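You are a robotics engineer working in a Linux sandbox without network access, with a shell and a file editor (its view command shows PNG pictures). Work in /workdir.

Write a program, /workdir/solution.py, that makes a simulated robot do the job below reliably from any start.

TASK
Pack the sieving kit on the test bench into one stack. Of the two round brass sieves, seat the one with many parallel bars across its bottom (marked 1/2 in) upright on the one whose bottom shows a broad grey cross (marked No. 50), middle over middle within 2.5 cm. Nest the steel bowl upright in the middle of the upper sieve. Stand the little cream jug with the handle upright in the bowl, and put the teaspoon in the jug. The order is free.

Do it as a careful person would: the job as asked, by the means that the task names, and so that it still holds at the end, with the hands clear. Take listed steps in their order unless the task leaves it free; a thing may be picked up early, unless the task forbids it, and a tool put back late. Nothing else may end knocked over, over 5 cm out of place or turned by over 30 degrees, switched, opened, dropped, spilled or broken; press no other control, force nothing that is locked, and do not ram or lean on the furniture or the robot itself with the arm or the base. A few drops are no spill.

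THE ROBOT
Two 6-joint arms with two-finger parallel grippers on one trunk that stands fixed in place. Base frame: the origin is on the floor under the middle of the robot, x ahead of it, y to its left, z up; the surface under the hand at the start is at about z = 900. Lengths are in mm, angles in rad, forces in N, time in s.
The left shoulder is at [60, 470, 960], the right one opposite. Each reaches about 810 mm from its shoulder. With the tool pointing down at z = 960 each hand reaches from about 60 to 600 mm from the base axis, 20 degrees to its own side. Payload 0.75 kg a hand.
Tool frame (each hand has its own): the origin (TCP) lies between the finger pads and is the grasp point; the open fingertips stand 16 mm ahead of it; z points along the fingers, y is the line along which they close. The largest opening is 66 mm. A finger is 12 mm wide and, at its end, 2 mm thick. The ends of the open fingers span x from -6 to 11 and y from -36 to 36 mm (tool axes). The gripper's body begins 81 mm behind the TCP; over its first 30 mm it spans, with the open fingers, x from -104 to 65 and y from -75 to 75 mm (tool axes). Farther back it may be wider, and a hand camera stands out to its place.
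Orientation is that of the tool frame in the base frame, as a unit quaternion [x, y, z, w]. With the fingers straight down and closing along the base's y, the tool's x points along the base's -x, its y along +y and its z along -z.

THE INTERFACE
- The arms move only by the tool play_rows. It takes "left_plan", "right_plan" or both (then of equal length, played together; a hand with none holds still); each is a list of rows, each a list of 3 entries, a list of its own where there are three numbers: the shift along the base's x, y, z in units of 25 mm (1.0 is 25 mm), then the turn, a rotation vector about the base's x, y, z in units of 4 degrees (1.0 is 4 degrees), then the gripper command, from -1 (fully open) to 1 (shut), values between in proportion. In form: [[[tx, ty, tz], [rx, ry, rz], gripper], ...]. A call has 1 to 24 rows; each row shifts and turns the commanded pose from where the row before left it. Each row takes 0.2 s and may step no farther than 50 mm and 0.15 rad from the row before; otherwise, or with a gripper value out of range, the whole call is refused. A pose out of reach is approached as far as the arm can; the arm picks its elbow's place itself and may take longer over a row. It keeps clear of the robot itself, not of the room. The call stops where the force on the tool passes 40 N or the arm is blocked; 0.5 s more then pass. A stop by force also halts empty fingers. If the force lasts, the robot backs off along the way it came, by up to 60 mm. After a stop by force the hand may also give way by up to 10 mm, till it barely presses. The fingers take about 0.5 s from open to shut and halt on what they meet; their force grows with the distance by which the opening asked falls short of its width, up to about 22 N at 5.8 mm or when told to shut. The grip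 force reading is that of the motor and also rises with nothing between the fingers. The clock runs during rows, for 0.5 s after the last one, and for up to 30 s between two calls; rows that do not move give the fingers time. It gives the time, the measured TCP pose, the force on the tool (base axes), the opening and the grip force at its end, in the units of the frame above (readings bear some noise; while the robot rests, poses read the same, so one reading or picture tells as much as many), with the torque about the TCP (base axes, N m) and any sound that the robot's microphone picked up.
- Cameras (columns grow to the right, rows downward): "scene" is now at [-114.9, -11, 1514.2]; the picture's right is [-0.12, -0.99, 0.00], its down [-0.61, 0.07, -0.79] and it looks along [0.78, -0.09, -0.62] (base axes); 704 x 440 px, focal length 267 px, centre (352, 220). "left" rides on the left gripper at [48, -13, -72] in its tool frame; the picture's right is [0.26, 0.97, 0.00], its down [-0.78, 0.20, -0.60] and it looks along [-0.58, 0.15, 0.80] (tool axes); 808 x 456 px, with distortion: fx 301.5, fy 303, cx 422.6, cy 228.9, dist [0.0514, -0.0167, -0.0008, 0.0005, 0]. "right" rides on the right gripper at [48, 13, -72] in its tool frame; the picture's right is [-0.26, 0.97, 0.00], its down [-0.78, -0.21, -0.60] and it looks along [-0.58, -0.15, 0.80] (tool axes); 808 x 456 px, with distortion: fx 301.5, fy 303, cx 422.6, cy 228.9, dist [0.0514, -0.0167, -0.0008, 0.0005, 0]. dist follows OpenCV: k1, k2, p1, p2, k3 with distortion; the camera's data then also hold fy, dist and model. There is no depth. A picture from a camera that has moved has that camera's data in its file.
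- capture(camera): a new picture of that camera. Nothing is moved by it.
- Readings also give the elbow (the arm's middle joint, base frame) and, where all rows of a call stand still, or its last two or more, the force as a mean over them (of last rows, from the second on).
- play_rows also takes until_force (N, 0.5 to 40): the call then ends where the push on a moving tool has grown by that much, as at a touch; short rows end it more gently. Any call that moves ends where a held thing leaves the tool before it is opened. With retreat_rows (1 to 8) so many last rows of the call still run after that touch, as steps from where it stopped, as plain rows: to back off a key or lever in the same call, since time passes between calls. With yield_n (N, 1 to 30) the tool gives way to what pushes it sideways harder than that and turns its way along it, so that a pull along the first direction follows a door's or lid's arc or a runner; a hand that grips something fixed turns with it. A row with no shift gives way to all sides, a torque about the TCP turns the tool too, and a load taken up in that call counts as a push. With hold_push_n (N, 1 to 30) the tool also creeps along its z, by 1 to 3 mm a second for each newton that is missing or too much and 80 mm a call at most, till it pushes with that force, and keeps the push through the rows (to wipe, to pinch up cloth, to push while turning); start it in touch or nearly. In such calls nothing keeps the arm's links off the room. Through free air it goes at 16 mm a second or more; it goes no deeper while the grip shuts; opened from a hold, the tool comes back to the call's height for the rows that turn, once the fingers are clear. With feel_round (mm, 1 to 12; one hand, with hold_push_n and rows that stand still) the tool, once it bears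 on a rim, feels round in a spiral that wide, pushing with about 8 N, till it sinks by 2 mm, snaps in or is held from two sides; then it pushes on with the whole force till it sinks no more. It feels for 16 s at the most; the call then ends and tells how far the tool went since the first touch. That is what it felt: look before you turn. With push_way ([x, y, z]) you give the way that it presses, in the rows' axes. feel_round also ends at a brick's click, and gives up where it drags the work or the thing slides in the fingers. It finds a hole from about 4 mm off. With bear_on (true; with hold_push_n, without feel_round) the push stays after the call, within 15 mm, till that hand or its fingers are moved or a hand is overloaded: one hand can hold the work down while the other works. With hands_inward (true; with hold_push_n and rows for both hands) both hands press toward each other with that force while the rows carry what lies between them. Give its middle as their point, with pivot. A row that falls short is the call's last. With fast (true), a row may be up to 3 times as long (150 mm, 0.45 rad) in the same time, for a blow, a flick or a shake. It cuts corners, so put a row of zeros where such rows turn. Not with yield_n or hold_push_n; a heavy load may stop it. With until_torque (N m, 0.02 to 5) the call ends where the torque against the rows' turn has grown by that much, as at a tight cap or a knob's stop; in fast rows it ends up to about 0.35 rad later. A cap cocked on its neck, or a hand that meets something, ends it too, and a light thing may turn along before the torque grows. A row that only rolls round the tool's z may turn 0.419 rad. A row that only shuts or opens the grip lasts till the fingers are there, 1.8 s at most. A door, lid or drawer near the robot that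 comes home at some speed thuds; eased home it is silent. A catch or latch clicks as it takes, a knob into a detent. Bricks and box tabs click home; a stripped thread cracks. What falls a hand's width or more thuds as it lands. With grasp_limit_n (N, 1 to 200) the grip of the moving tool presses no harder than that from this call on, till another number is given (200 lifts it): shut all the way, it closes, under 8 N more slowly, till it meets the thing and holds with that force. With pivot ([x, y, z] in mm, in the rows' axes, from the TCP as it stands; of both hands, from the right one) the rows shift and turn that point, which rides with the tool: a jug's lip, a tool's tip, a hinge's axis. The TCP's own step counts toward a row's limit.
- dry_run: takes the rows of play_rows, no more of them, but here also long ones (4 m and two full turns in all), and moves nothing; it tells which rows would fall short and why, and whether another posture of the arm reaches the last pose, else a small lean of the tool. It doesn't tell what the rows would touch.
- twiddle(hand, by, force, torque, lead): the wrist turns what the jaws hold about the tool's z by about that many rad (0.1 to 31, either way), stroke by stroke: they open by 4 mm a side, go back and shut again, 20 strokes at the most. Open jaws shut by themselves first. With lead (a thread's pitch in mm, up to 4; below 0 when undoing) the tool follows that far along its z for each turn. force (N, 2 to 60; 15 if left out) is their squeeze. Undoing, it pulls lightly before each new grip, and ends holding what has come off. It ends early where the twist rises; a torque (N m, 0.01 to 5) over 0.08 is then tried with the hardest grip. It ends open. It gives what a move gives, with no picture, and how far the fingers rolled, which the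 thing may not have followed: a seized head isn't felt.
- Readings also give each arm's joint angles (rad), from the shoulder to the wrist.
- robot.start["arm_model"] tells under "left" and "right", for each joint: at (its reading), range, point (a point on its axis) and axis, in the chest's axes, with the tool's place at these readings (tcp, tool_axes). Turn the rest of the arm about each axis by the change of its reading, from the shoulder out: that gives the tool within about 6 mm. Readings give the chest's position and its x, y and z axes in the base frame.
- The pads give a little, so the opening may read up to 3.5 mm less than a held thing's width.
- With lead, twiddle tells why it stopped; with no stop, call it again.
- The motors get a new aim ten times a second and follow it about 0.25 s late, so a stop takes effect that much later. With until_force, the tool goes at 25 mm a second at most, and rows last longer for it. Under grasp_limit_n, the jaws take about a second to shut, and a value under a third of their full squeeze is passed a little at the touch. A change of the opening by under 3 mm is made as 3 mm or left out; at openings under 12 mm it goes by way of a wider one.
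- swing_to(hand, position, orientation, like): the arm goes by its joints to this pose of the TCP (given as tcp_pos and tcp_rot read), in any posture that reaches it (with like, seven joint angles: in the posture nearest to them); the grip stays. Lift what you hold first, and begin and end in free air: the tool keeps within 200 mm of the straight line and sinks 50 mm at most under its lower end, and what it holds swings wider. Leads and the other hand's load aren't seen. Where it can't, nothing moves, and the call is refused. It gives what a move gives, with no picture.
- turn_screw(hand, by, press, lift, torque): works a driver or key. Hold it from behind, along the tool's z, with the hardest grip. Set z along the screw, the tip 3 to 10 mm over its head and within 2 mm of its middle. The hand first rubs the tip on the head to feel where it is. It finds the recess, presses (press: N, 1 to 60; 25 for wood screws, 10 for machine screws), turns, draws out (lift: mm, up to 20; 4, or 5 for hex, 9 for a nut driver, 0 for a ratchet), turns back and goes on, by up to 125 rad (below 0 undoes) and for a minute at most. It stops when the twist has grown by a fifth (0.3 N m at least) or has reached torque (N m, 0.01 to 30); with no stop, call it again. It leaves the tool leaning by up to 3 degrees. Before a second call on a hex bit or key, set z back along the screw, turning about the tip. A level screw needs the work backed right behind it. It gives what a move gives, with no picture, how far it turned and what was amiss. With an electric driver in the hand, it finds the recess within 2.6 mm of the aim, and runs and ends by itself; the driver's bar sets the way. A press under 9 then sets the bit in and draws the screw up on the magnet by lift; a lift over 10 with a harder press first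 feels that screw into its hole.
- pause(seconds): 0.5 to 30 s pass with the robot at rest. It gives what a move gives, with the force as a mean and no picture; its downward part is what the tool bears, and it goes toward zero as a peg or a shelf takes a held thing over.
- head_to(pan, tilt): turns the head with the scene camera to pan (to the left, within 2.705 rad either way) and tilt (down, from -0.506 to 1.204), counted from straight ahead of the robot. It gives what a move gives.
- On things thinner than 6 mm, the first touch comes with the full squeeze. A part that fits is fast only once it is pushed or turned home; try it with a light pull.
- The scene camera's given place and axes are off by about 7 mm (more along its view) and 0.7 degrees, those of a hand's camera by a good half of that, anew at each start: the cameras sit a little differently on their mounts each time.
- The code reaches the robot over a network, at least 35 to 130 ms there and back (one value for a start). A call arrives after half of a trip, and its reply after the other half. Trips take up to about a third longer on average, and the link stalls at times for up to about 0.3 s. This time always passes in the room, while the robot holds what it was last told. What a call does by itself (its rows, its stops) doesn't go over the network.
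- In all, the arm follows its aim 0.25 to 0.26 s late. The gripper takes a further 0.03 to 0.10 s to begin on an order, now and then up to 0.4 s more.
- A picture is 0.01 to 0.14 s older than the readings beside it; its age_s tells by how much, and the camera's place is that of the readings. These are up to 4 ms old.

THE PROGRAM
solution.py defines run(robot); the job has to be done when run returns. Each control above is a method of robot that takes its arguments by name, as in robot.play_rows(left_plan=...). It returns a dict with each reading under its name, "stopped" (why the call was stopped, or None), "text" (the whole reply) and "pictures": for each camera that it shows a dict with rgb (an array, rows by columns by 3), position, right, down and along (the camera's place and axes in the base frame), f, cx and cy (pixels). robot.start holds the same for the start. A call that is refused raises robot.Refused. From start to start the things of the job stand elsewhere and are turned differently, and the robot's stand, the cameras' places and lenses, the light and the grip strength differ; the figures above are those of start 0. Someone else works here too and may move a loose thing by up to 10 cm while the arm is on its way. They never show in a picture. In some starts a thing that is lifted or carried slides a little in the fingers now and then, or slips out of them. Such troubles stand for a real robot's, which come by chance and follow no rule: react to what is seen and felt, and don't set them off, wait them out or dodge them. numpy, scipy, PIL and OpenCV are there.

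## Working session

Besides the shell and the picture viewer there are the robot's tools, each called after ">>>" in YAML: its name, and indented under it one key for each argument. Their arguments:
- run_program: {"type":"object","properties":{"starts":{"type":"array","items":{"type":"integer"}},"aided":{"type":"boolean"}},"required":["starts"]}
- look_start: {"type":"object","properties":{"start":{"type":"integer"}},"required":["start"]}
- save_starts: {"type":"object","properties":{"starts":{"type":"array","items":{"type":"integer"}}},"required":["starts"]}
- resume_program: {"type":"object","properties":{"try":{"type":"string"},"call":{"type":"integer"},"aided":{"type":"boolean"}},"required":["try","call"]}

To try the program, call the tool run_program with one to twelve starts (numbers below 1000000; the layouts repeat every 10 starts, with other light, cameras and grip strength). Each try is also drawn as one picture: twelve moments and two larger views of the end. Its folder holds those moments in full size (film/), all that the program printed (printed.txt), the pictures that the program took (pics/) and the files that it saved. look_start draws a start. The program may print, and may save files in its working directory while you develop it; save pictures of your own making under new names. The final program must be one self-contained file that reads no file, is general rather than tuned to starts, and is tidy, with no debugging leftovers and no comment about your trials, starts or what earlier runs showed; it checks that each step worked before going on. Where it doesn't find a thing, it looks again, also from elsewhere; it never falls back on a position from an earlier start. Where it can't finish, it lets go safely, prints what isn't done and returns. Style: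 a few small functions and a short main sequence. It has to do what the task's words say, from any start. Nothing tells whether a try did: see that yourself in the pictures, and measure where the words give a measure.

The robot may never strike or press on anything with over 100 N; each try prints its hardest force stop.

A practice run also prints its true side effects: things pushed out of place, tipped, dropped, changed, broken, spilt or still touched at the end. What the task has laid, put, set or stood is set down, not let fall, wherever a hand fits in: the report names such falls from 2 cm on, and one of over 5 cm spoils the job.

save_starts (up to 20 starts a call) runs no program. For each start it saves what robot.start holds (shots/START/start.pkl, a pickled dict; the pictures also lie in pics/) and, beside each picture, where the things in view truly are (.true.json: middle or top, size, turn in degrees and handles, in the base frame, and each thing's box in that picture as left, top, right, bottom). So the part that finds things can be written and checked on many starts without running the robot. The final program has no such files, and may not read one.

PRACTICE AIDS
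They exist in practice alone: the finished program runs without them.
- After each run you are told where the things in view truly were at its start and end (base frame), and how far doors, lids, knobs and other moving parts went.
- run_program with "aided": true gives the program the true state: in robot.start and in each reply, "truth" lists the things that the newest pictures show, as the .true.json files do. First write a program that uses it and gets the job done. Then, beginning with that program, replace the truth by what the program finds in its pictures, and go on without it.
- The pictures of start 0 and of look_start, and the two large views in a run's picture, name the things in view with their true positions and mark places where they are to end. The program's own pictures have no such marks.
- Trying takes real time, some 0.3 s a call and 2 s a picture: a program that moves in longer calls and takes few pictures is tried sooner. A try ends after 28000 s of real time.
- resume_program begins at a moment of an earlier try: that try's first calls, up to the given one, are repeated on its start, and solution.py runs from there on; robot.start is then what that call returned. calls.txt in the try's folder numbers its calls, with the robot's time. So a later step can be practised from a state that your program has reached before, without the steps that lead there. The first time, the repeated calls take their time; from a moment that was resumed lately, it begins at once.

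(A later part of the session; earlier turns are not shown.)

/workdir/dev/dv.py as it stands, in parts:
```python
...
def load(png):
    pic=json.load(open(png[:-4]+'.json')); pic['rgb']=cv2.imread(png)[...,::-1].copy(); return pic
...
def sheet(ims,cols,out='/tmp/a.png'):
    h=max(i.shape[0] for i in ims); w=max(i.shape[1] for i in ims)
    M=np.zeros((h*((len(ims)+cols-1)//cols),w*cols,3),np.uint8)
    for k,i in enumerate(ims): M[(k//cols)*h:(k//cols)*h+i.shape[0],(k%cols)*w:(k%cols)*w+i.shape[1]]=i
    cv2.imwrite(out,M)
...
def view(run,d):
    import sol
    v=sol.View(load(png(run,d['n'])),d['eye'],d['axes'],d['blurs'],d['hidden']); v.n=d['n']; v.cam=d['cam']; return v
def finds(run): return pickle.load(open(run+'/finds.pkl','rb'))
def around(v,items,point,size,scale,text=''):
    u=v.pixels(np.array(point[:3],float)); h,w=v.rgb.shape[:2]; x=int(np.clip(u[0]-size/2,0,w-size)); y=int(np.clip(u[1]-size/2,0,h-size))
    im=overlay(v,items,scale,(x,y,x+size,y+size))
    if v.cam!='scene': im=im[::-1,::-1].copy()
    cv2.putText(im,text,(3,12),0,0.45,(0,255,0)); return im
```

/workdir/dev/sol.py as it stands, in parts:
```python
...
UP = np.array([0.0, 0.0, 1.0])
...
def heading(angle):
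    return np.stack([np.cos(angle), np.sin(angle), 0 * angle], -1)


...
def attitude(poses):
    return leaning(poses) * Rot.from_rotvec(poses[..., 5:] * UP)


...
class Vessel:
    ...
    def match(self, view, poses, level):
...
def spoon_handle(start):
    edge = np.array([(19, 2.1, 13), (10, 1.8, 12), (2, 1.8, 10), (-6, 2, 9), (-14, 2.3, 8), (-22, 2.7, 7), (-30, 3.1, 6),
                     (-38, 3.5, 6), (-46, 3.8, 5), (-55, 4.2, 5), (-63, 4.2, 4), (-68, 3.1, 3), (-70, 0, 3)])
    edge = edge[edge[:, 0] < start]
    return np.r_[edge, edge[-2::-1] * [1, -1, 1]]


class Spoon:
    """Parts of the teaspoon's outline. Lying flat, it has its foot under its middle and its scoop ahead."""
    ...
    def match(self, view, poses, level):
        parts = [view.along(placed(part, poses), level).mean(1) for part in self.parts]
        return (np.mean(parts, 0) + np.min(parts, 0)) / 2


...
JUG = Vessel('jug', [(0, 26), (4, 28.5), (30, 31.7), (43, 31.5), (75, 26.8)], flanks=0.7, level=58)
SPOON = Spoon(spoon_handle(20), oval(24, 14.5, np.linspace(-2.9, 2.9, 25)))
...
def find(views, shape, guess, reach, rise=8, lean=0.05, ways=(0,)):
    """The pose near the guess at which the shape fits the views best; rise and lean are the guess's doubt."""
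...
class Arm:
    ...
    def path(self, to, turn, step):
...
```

View /tmp/a.png

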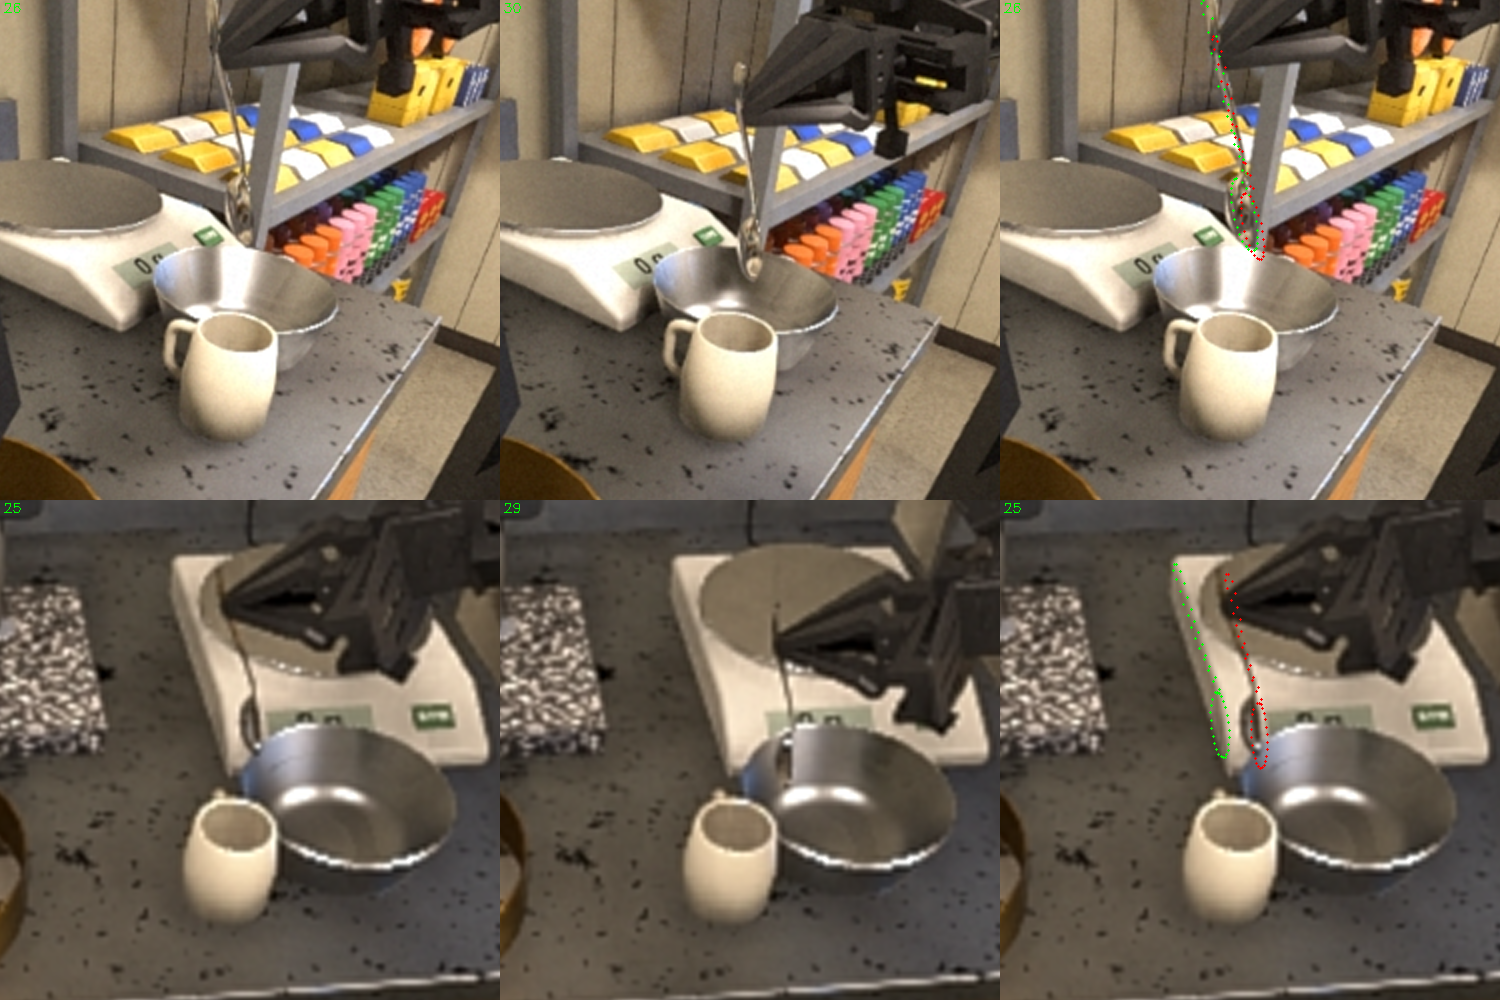

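```bash
cd /workdir; python3 - <<'EOF'
import cv2,sys,pickle,numpy as np
sys.path.insert(0,'dev'); import dv,sol
d='runs/015_start0'
L=pickle.load(open(d+'/log.pkl','rb'))
for i in list(range(5,43))+list(range(87,120)):
    if L[i][0]=='play_rows': print(i,L[i][2]['left_tcp_pos'],L[i][2]['left_tcp_rot'],end=' | ' if i%2 else '\n')
F=dv.finds(d)
sh={s.name:s for s in(sol.CROSS,sol.BARS,sol.BOWL,sol.JUG,sol.SPOON)}
print()
for f in F:
    if f['kind']=='find' and len(f['views'])==1 and f['views'][0]['cam']=='scene': before=dv.view(d,f['views'][0])
    if len(f['views'])==2 and 'rise' in f['k']: off=f['pose'][:3]-f['truth'][0]
    if len(f['views'])==2 and 'rise' not in f['k']:
        V=[dv.view(d,v) for v in f['views']]; V[0].edges=np.subtract(V[0].edges,before.edges); s=sh[f['shape']]
        g=f['guess'].copy()
        if s is sol.SPOON: g[:3]=f['truth'][0]+[0,-5,3]
        s.least=0; p=sol.find(V,s,g,24); c=p[:3]+(sol.attitude(p).apply([0,0,7]) if s is sol.SPOON else 0)
        print(V[0].n,s.name,'err',(c-off-f['truth'][0]).round(),'was',(f['pose'][:3]-off-f['truth'][0]).round(),'q',[round(float(s.match(v,p[None],2)[0]),2) for v in V],np.degrees(p[3:]).round(),f['truth'][1]['tilt'])
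EOF
```

```text
5 [275.9, 55.3, 1125.7] [0.575, 0.795, -0.114, 0.157] | 8 [276.2, 53.1, 1127.1] [0.576, 0.794, -0.115, 0.159]
9 [276.2, 52.9, 1127.1] [0.575, 0.794, -0.116, 0.16] | 10 [276.2, 52.9, 1127.2] [0.575, 0.794, -0.116, 0.16]
12 [276.2, 52.6, 1127.3] [0.575, 0.794, -0.116, 0.16]
13 [276.3, 52.7, 1127.1] [0.575, 0.794, -0.116, 0.16] | 14 [276.3, 52.6, 1127.1] [0.575, 0.794, -0.116, 0.16]
15 [276.3, 52.5, 1127.1] [0.575, 0.794, -0.116, 0.16] | 17 [276.3, 52.4, 1127.1] [0.575, 0.794, -0.116, 0.16] | 18 [276.3, 52.4, 1127.1] [0.575, 0.794, -0.116, 0.16]
19 [276.1, 51.9, 1127.0] [0.575, 0.793, -0.117, 0.161] | 20 [276.1, 51.9, 1127.0] [0.575, 0.793, -0.117, 0.161]
21 [276.1, 51.8, 1127.0] [0.575, 0.793, -0.117, 0.161] | 22 [276.1, 51.6, 1126.9] [0.575, 0.793, -0.117, 0.161]
23 [276.2, 51.4, 1126.7] [0.576, 0.793, -0.117, 0.16] | 24 [276.4, 51.2, 1126.6] [0.576, 0.793, -0.117, 0.16]
27 [276.4, 51.1, 1126.5] [0.576, 0.793, -0.117, 0.16] | 28 [276.4, 51.1, 1126.4] [0.576, 0.793, -0.116, 0.16]
31 [276.4, 51.0, 1126.3] [0.576, 0.793, -0.116, 0.16] | 34 [276.4, 50.9, 1126.2] [0.576, 0.793, -0.116, 0.16]
35 [276.4, 50.9, 1126.1] [0.576, 0.793, -0.117, 0.159] | 36 [276.3, 50.9, 1126.3] [0.576, 0.793, -0.117, 0.159]
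39 [276.3, 50.9, 1126.2] [0.576, 0.793, -0.117, 0.159] | 40 [276.3, 50.9, 1126.2] [0.576, 0.793, -0.117, 0.159]
41 [276.3, 50.9, 1126.2] [0.576, 0.793, -0.117, 0.159] | 42 [276.3, 50.8, 1126.1] [0.576, 0.793, -0.117, 0.159]
87 [241.4, 263.0, 1135.9] [0.48, 0.854, -0.07, 0.187] | 90 [240.9, 262.0, 1134.6] [0.482, 0.853, -0.071, 0.186]
91 [240.8, 262.0, 1134.5] [0.482, 0.853, -0.071, 0.186] | 93 [240.8, 261.9, 1134.1] [0.482, 0.853, -0.071, 0.186] | 94 [240.8, 261.9, 1134.0] [0.482, 0.854, -0.071, 0.185]
95 [240.7, 261.8, 1133.8] [0.482, 0.854, -0.071, 0.185] | 97 [240.7, 261.8, 1133.7] [0.482, 0.854, -0.071, 0.185] | 98 [240.7, 261.7, 1133.6] [0.482, 0.854, -0.071, 0.185]
99 [240.7, 261.7, 1133.5] [0.482, 0.854, -0.071, 0.185] | 100 [241.0, 261.8, 1133.1] [0.482, 0.854, -0.071, 0.185]
101 [241.0, 261.7, 1132.9] [0.482, 0.854, -0.071, 0.185] | 102 [241.0, 261.5, 1132.6] [0.483, 0.853, -0.071, 0.184]
103 [240.6, 261.3, 1132.8] [0.483, 0.853, -0.071, 0.184] | 106 [240.6, 261.2, 1132.7] [0.483, 0.853, -0.071, 0.184]
107 [240.6, 261.2, 1132.7] [0.483, 0.853, -0.071, 0.184] | 110 [240.6, 261.1, 1132.6] [0.483, 0.853, -0.071, 0.184]
113 [240.6, 261.0, 1132.5] [0.483, 0.853, -0.071, 0.184] | 116 [240.6, 260.9, 1132.5] [0.483, 0.853, -0.071, 0.184]
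117 [240.6, 260.9, 1132.4] [0.483, 0.853, -0.071, 0.184] | 118 [240.6, 260.9, 1132.4] [0.483, 0.853, -0.071, 0.184]
119 [240.6, 260.9, 1132.4] [0.483, 0.853, -0.071, 0.184] | 
25 teaspoon err [-15.   5.   4.] was [-22.  36.  14.] q [0.53, 0.31] [  64.  -37. -114.] 75
29 teaspoon err [-7. -1.  2.] was [-34.  68.  36.] q [0.37, 0.41] [  71.  -34. -110.] 80
32 teaspoon err [-7. 10. 11.] was [-36.  95.  72.] q [0.3, 0.48] [  71.  -36. -122.] 78
67 1/2 in sieve err [ 5.  0. -2.] was [ 5. -1. -1.] q [0.29, 0.39] [-2. -4.  0.] 4
70 1/2 in sieve err [2. 0. 1.] was [ 2. -0.  1.] q [0.21, 0.37] [ 2. -0.  0.] 2
73 1/2 in sieve err [-5. -2.  5.] was [-3. -0.  2.] q [0.05, 0.34] [ 2.  2. -0.] 1
76 1/2 in sieve err [-1.  0.  2.] was [-1.  1.  1.] q [0.06, 0.35] [ 0.  1. -0.] 0
104 bowl err [3. 1. 1.] was [ 3. -0.  1.] q [0.23, 0.47] [-1. -2. 19.] 2
108 bowl err [2. 1. 2.] was [1. 2. 2.] q [0.07, 0.49] [-0. -1. 20.] 1
111 bowl err [ 41. -16.  -4.] was [1. 1. 1.] q [0.11, 0.36] [-0. -4. 20.] 1
114 bowl err [-1.  5.  2.] was [0. 5. 3.] q [-0.04, 0.55] [ 1. -3. 20.] 3
141 jug err [3. 3. 1.] was [3. 3. 1.] q [0.31, 0.38] [ 4.  0. 20.] 2
145 jug err [ 26. -36. -12.] was [ 4.  1. -1.] q [0.13, 0.45] [ 0.  0. 20.] 6
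148 jug err [ 27. -36. -15.] was [ -1.   1. -14.] q [0.17, 0.27] [ 2.  1. 20.] 22
```

```bash
cd /workdir; python3 - <<'EOF'
import cv2,sys,pickle,numpy as np
sys.path.insert(0,'dev'); import dv,sol
d='runs/015_start0'
def change(a,b):
    a,b=[cv2.GaussianBlur(np.sqrt(x.astype(np.float32)/255),(0,0),0.6) for x in (a,b)]
    b=b*np.median(a/(b+1e-3),axis=(0,1)).astype(np.float32)
    return np.linalg.norm(a-b,axis=2)
ims=[]
for n in (26,30,33):
    c=change(dv.load(dv.png(d,n))['rgb'],dv.load(dv.png(d,44))['rgb'])
    ims.append(cv2.cvtColor(cv2.resize((c*1200).clip(0,255).astype(np.uint8)[150:400,300:560],None,fx=2,fy=2)[::-1,::-1],cv2.COLOR_GRAY2BGR))
for n in (25,29,32):
    c=change(dv.load(dv.png(d,n))['rgb'],dv.load(dv.png(d,6))['rgb'])
    ims.append(cv2.cvtColor(cv2.resize((c*1200).clip(0,255).astype(np.uint8)[130:255,345:475],None,fx=4,fy=4),cv2.COLOR_GRAY2BGR))
dv.sheet(ims,3); cv2.imwrite('/tmp/a.png',cv2.resize(cv2.imread('/tmp/a.png'),None,fx=.75,fy=.75,interpolation=cv2.INTER_AREA))
EOF
```

```text
(no output)
```

View /tmp/a.png

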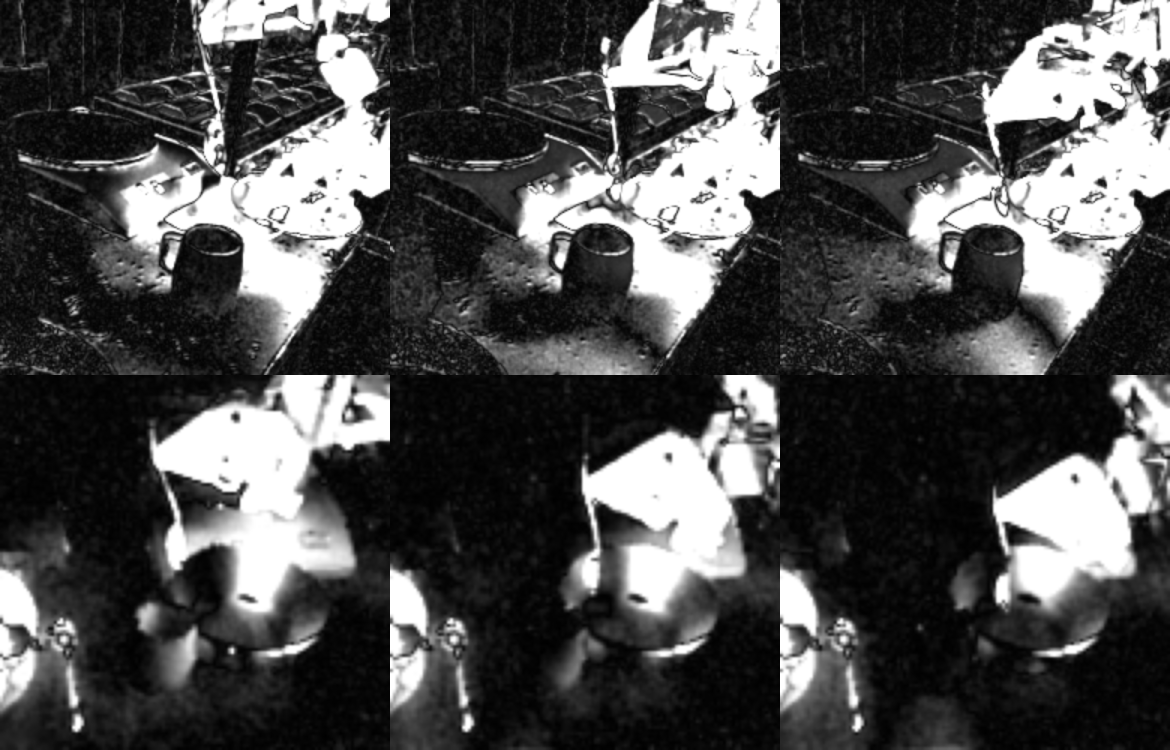

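```bash
cd /workdir; python3 - <<'EOF'
import cv2,sys,pickle,numpy as np
sys.path.insert(0,'dev'); import dv,sol
d='runs/015_start0'
L=pickle.load(open(d+'/log.pkl','rb'))
for i in range(4,34):
    if L[i][0]=='capture': print(i,L[i][1],[(t['name'][:9],t['centre'][:2]) for t in L[i][2]['truth'] if t['name']=='test sieve' and t['centre'][1]<150 or 'spoon' in t['name']])
F=dv.finds(d)
sh={s.name:s for s in(sol.CROSS,sol.BARS,sol.BOWL,sol.JUG,sol.SPOON)}
def diff(v,b):
    image=cv2.GaussianBlur(np.sqrt(v.rgb.astype(np.float32)/255)-np.sqrt(b.rgb.astype(np.float32)/255),(0,0),0.7)
    gx, gy = cv2.Sobel(image, -1, 1, 0) / 8, cv2.Sobel(image, -1, 0, 1) / 8
    field = np.dstack([(gx * gx - gy * gy).sum(2), (2 * gx * gy).sum(2)])
    field /= (gx * gx + gy * gy).sum(2, keepdims=True) + 0.02 ** 2
    v.edges=[cv2.GaussianBlur(field,(0,0),x) for x in (2,1.2,.7)]
ims=[]
for f in F:
    if f['kind']=='find' and len(f['views'])==1 and f['views'][0]['cam']=='scene': before=dv.view(d,f['views'][0])
    if len(f['views'])==2 and 'rise' in f['k']: off=f['pose'][:3]-f['truth'][0]
    if len(f['views'])==2 and 'rise' not in f['k']:
        V=[dv.view(d,v) for v in f['views']]; diff(V[0],before); s=sh[f['shape']]
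        g=f['guess'].copy()
        if s is sol.SPOON: g[:3]=f['truth'][0]+[0,-5,3]
        s.least=0; p=sol.find(V,s,g,24); c=p[:3]+(sol.attitude(p).apply([0,0,7]) if s is sol.SPOON else 0)
        print(V[0].n,s.name,'err',(c-off-f['truth'][0]).round(),'was',(f['pose'][:3]-off-f['truth'][0]).round(),'q',[round(float(s.match(v,p[None],2)[0]),2) for v in V],np.degrees(p[3:]).round(),f['truth'][1]['tilt'])
        if s is sol.SPOON: ims+=[dv.around(V[0],[(s,p)],p,80,4),dv.around(V[1],[(s,p)],p,160,2)]; print(f['truth'][1])
dv.sheet(ims[::2]+ims[1::2],3)
EOF
```

```text
4 {'camera': 'scene'} [('test siev', [450.0, 13.0]), ('teaspoon', [410.0, -115.0])]
6 {'camera': 'scene'} [('test siev', [450.0, 13.0]), ('teaspoon', [410.0, -115.0])]
7 {'camera': 'left'} [('test siev', [450.0, 13.0]), ('teaspoon', [410.0, -115.0])]
11 {'camera': 'right'} [('test siev', [423.0, 44.0]), ('teaspoon', [410.0, -115.0])]
16 {'camera': 'right'} [('test siev', [423.0, 44.0]), ('teaspoon', [410.0, -115.0])]
25 {'camera': 'scene'} [('test siev', [423.0, 44.0]), ('teaspoon', [419.0, -190.0])]
26 {'camera': 'left'} [('test siev', [423.0, 44.0]), ('teaspoon', [419.0, -190.0])]
29 {'camera': 'scene'} [('test siev', [423.0, 44.0]), ('teaspoon', [422.0, -224.0])]
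30 {'camera': 'left'} [('test siev', [423.0, 44.0]), ('teaspoon', [422.0, -224.0])]
32 {'camera': 'scene'} [('test siev', [423.0, 44.0]), ('teaspoon', [439.0, -255.0])]
33 {'camera': 'left'} [('test siev', [423.0, 44.0]), ('teaspoon', [439.0, -255.0])]
25 teaspoon err [-15.   6.   6.] was [-22.  36.  14.] q [0.54, 0.32] [  63.  -40. -116.] 75
{'name': 'teaspoon', 'centre': [419.0, -190.0, 1100.0], 'size': [140.0, 29.0, 14.0], 'yaw': -116.0, 'tilt': 75, 'foot_top_z': [1030.0, 1169.0], 'handles': [[422.0, -185.0, 1118.0]]}
29 teaspoon err [-9.  3.  3.] was [-34.  68.  36.] q [0.33, 0.41] [  68.  -40. -112.] 80
{'name': 'teaspoon', 'centre': [422.0, -224.0, 1065.0], 'size': [140.0, 29.0, 14.0], 'yaw': -129.0, 'tilt': 80, 'foot_top_z': [995.0, 1136.0], 'handles': [[424.0, -221.0, 1084.0]]}
32 teaspoon err [-3. -0.  2.] was [-36.  95.  72.] q [0.28, 0.42] [  66.  -36. -112.] 78
{'name': 'teaspoon', 'centre': [439.0, -255.0, 1027.0], 'size': [140.0, 29.0, 14.0], 'yaw': -138.0, 'tilt': 78, 'foot_top_z': [956.0, 1097.0], 'handles': [[442.0, -252.0, 1046.0]]}
67 1/2 in sieve err [ 3. -4.  0.] was [ 5. -1. -1.] q [0.2, 0.38] [-2. -4.  0.] 4
70 1/2 in sieve err [ 1. -2.  1.] was [ 2. -0.  1.] q [0.28, 0.35] [ 1. -0.  0.] 2
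73 1/2 in sieve err [-2.  2.  1.] was [-3. -0.  2.] q [0.31, 0.34] [ 2.  1. -0.] 1
76 1/2 in sieve err [-2.  1.  2.] was [-1.  1.  1.] q [0.33, 0.36] [ 1.  1. -0.] 0
104 bowl err [-10.  -5.   1.] was [ 3. -0.  1.] q [0.08, 0.38] [ 1. -3. 19.] 2
108 bowl err [-23.  -4.   8.] was [1. 2. 2.] q [0.26, 0.32] [-2.  4. 20.] 1
111 bowl err [-2.  2.  2.] was [1. 1. 1.] q [0.37, 0.53] [ 1. -0. 20.] 1
114 bowl err [1. 6. 3.] was [0. 5. 3.] q [0.36, 0.5] [ 2. -4. 20.] 3
141 jug err [3. 4. 1.] was [3. 3. 1.] q [0.37, 0.39] [ 3. -1. 20.] 2
145 jug err [ 5. -1. -1.] was [ 4.  1. -1.] q [0.16, 0.41] [ 3. -1. 20.] 6
148 jug err [ 3. -2. -1.] was [ -1.   1. -14.] q [0.16, 0.21] [ 4.  1. 20.] 22
```

View /tmp/a.png

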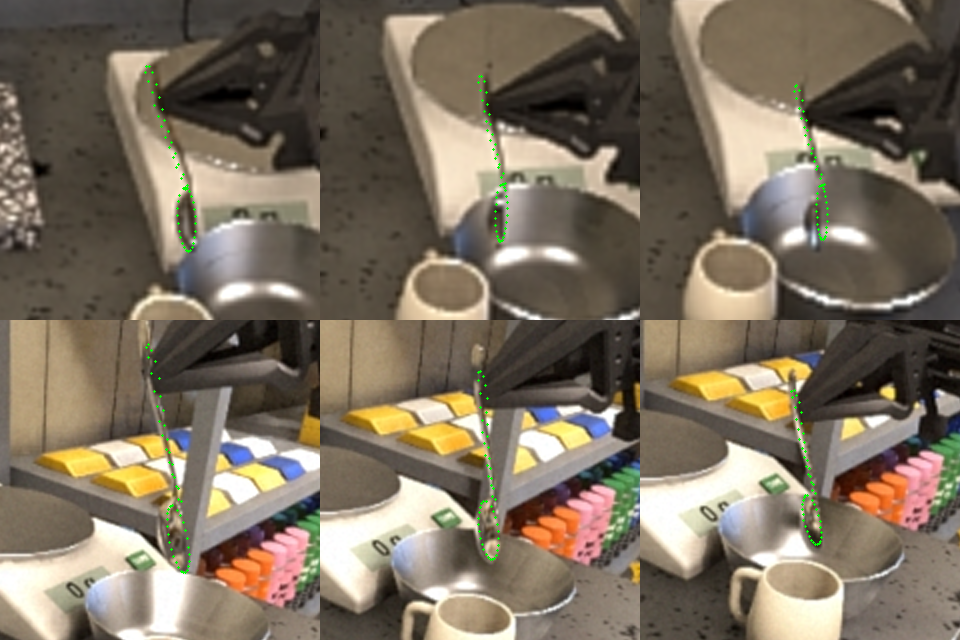

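```bash
cd /workdir; cat > dev/t9.py <<'EOF'
import cv2,sys,pickle,numpy as np
sys.path.insert(0,'dev'); import dv,sol
from sol import *
def diff(v,b):
    image=cv2.GaussianBlur(np.sqrt(v.rgb.astype(np.float32)/255)-np.sqrt(b.rgb.astype(np.float32)/255),(0,0),0.7)
    gx, gy = cv2.Sobel(image, -1, 1, 0) / 8, cv2.Sobel(image, -1, 0, 1) / 8
    field = np.dstack([(gx * gx - gy * gy).sum(2), (2 * gx * gy).sum(2)])
    field /= (gx * gx + gy * gy).sum(2, keepdims=True) + 0.02 ** 2
    v.edges=[cv2.GaussianBlur(field,(0,0),x) for x in (2,1.2,.7)]
class Egg(Spoon):
    least=0
    def match(s,view,poses,level):
        c=np.array([46,0,5.]); A=np.array([24,14.5,5.5])
        e=(attitude(poses[0]).inv().apply(view.eye-poses[0,:3])-c)/A
        u=np.cross(e,[1,0,0]); u/=np.linalg.norm(u); w=np.cross(u,e); w/=np.linalg.norm(w)
        t=np.linspace(-2.9,2.9,25)[:,None]
        s.parts=[spoon_handle(20),c+A*(np.cos(t)*w+np.sin(t)*u)]
        return Spoon.match(s,view,poses,level)
ims=[]
for d in sys.argv[1:]:
  for f in dv.finds(d):
    if f['kind']=='find' and len(f['views'])==1 and f['views'][0]['cam']=='scene': before=dv.view(d,f['views'][0])
    if len(f['views'])==2 and 'rise' in f['k']: off=f['pose'][:3]-f['truth'][0]
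    if len(f['views'])==2 and f['shape']=='teaspoon':
        V=[dv.view(d,v) for v in f['views']]; diff(V[0],before); t=f['truth'][1]
        h=np.array(t['handles'][0])-t['centre']; tl=np.radians(t['tilt']); dr=np.r_[np.cos(tl)*heading(np.radians(t['yaw']))[:2],-np.sin(tl)]
        tip=np.array(t['centre'])+70*dr
        g=f['guess'].copy(); g[:3]=f['truth'][0]+[0,-5,3]
        for s in (SPOON,Egg()):
            s.least=0; p=find(V,s,g,24); c=p[:3]+attitude(p).apply([70,0,7])
            print(V[0].n,type(s).__name__,'tip err',(c-off-tip).round(),'q',[round(float(s.match(v,p[None],2)[0]),2) for v in V],np.degrees(p[3:]).round(),t['tilt'])
        ims+=[dv.around(V[0],[(s,p)],p,80,4),dv.around(V[1],[(s,p)],p,160,2)]
dv.sheet(ims[::2]+ims[1::2],len(ims)//2)
EOF
python3 dev/t9.py runs/015_start0
```

```text
25 Spoon tip err [-10.   3.   7.] q [0.54, 0.32] [  63.  -40. -116.] 75
25 Egg tip err [-11.  -1.   7.] q [0.55, 0.39] [  63.  -37. -115.] 75
29 Spoon tip err [ 0. -4.  4.] q [0.33, 0.41] [  68.  -41. -113.] 80
29 Egg tip err [-4. -5.  6.] q [0.47, 0.41] [  67.  -40. -114.] 80
32 Spoon tip err [  6. -11.   2.] q [0.29, 0.43] [  66.  -35. -111.] 78
32 Egg tip err [-4. -2.  7.] q [0.34, 0.49] [  65.  -38. -118.] 78
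```

View /tmp/a.png

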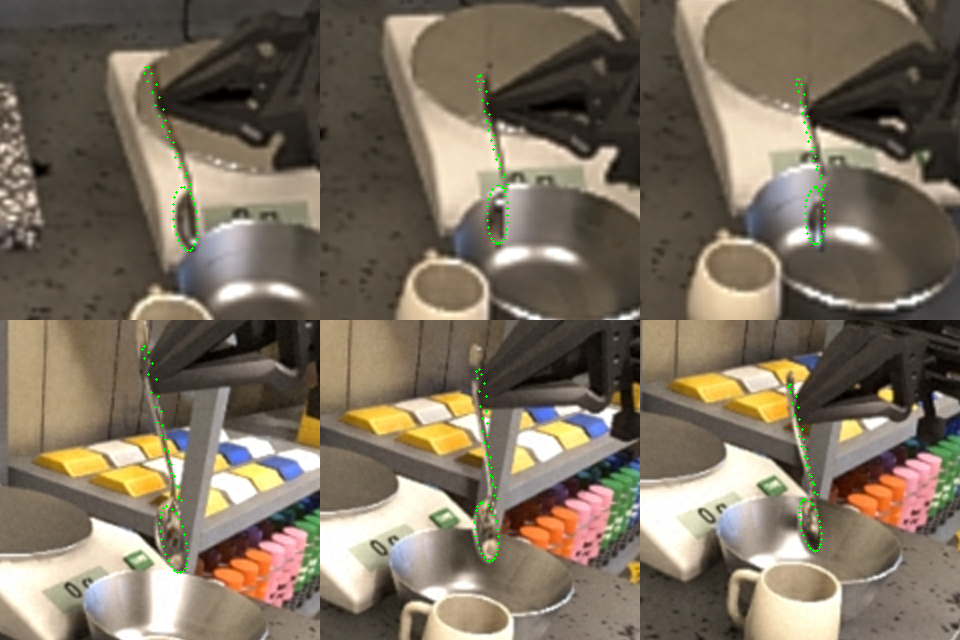

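```bash
cd /workdir; python3 - <<'EOF'
import cv2,sys,pickle,numpy as np
sys.path.insert(0,'dev'); import dv,sol
from sol import *
d='runs/015_start0'; ims=[]
for f in dv.finds(d):
    if f['shape']=='jug' and f['kind']=='find' and len(f['views'])==1 and f['views'][0]['cam']!='scene':
        v=dv.view(d,f['views'][0]); p=f['pose']; far=np.linalg.norm(v.eye-p[:3]-50*UP); t=f['truth'][0]
        print(v.n,'dist',far.round(),'true',np.linalg.norm(v.eye-t-50*UP).round())
        sz=90 if far>300 else 225
        ims+=[dv.around(v,[],p[:3]+40*UP,sz,450//sz),dv.around(v,[(JUG,p)],p[:3]+40*UP,sz,450//sz)]
dv.sheet(ims[::2]+ims[1::2],3)
EOF
```

```text
7 dist 458.0 true 418.0
130 dist 165.0 true 169.0
133 dist 139.0 true 143.0
```

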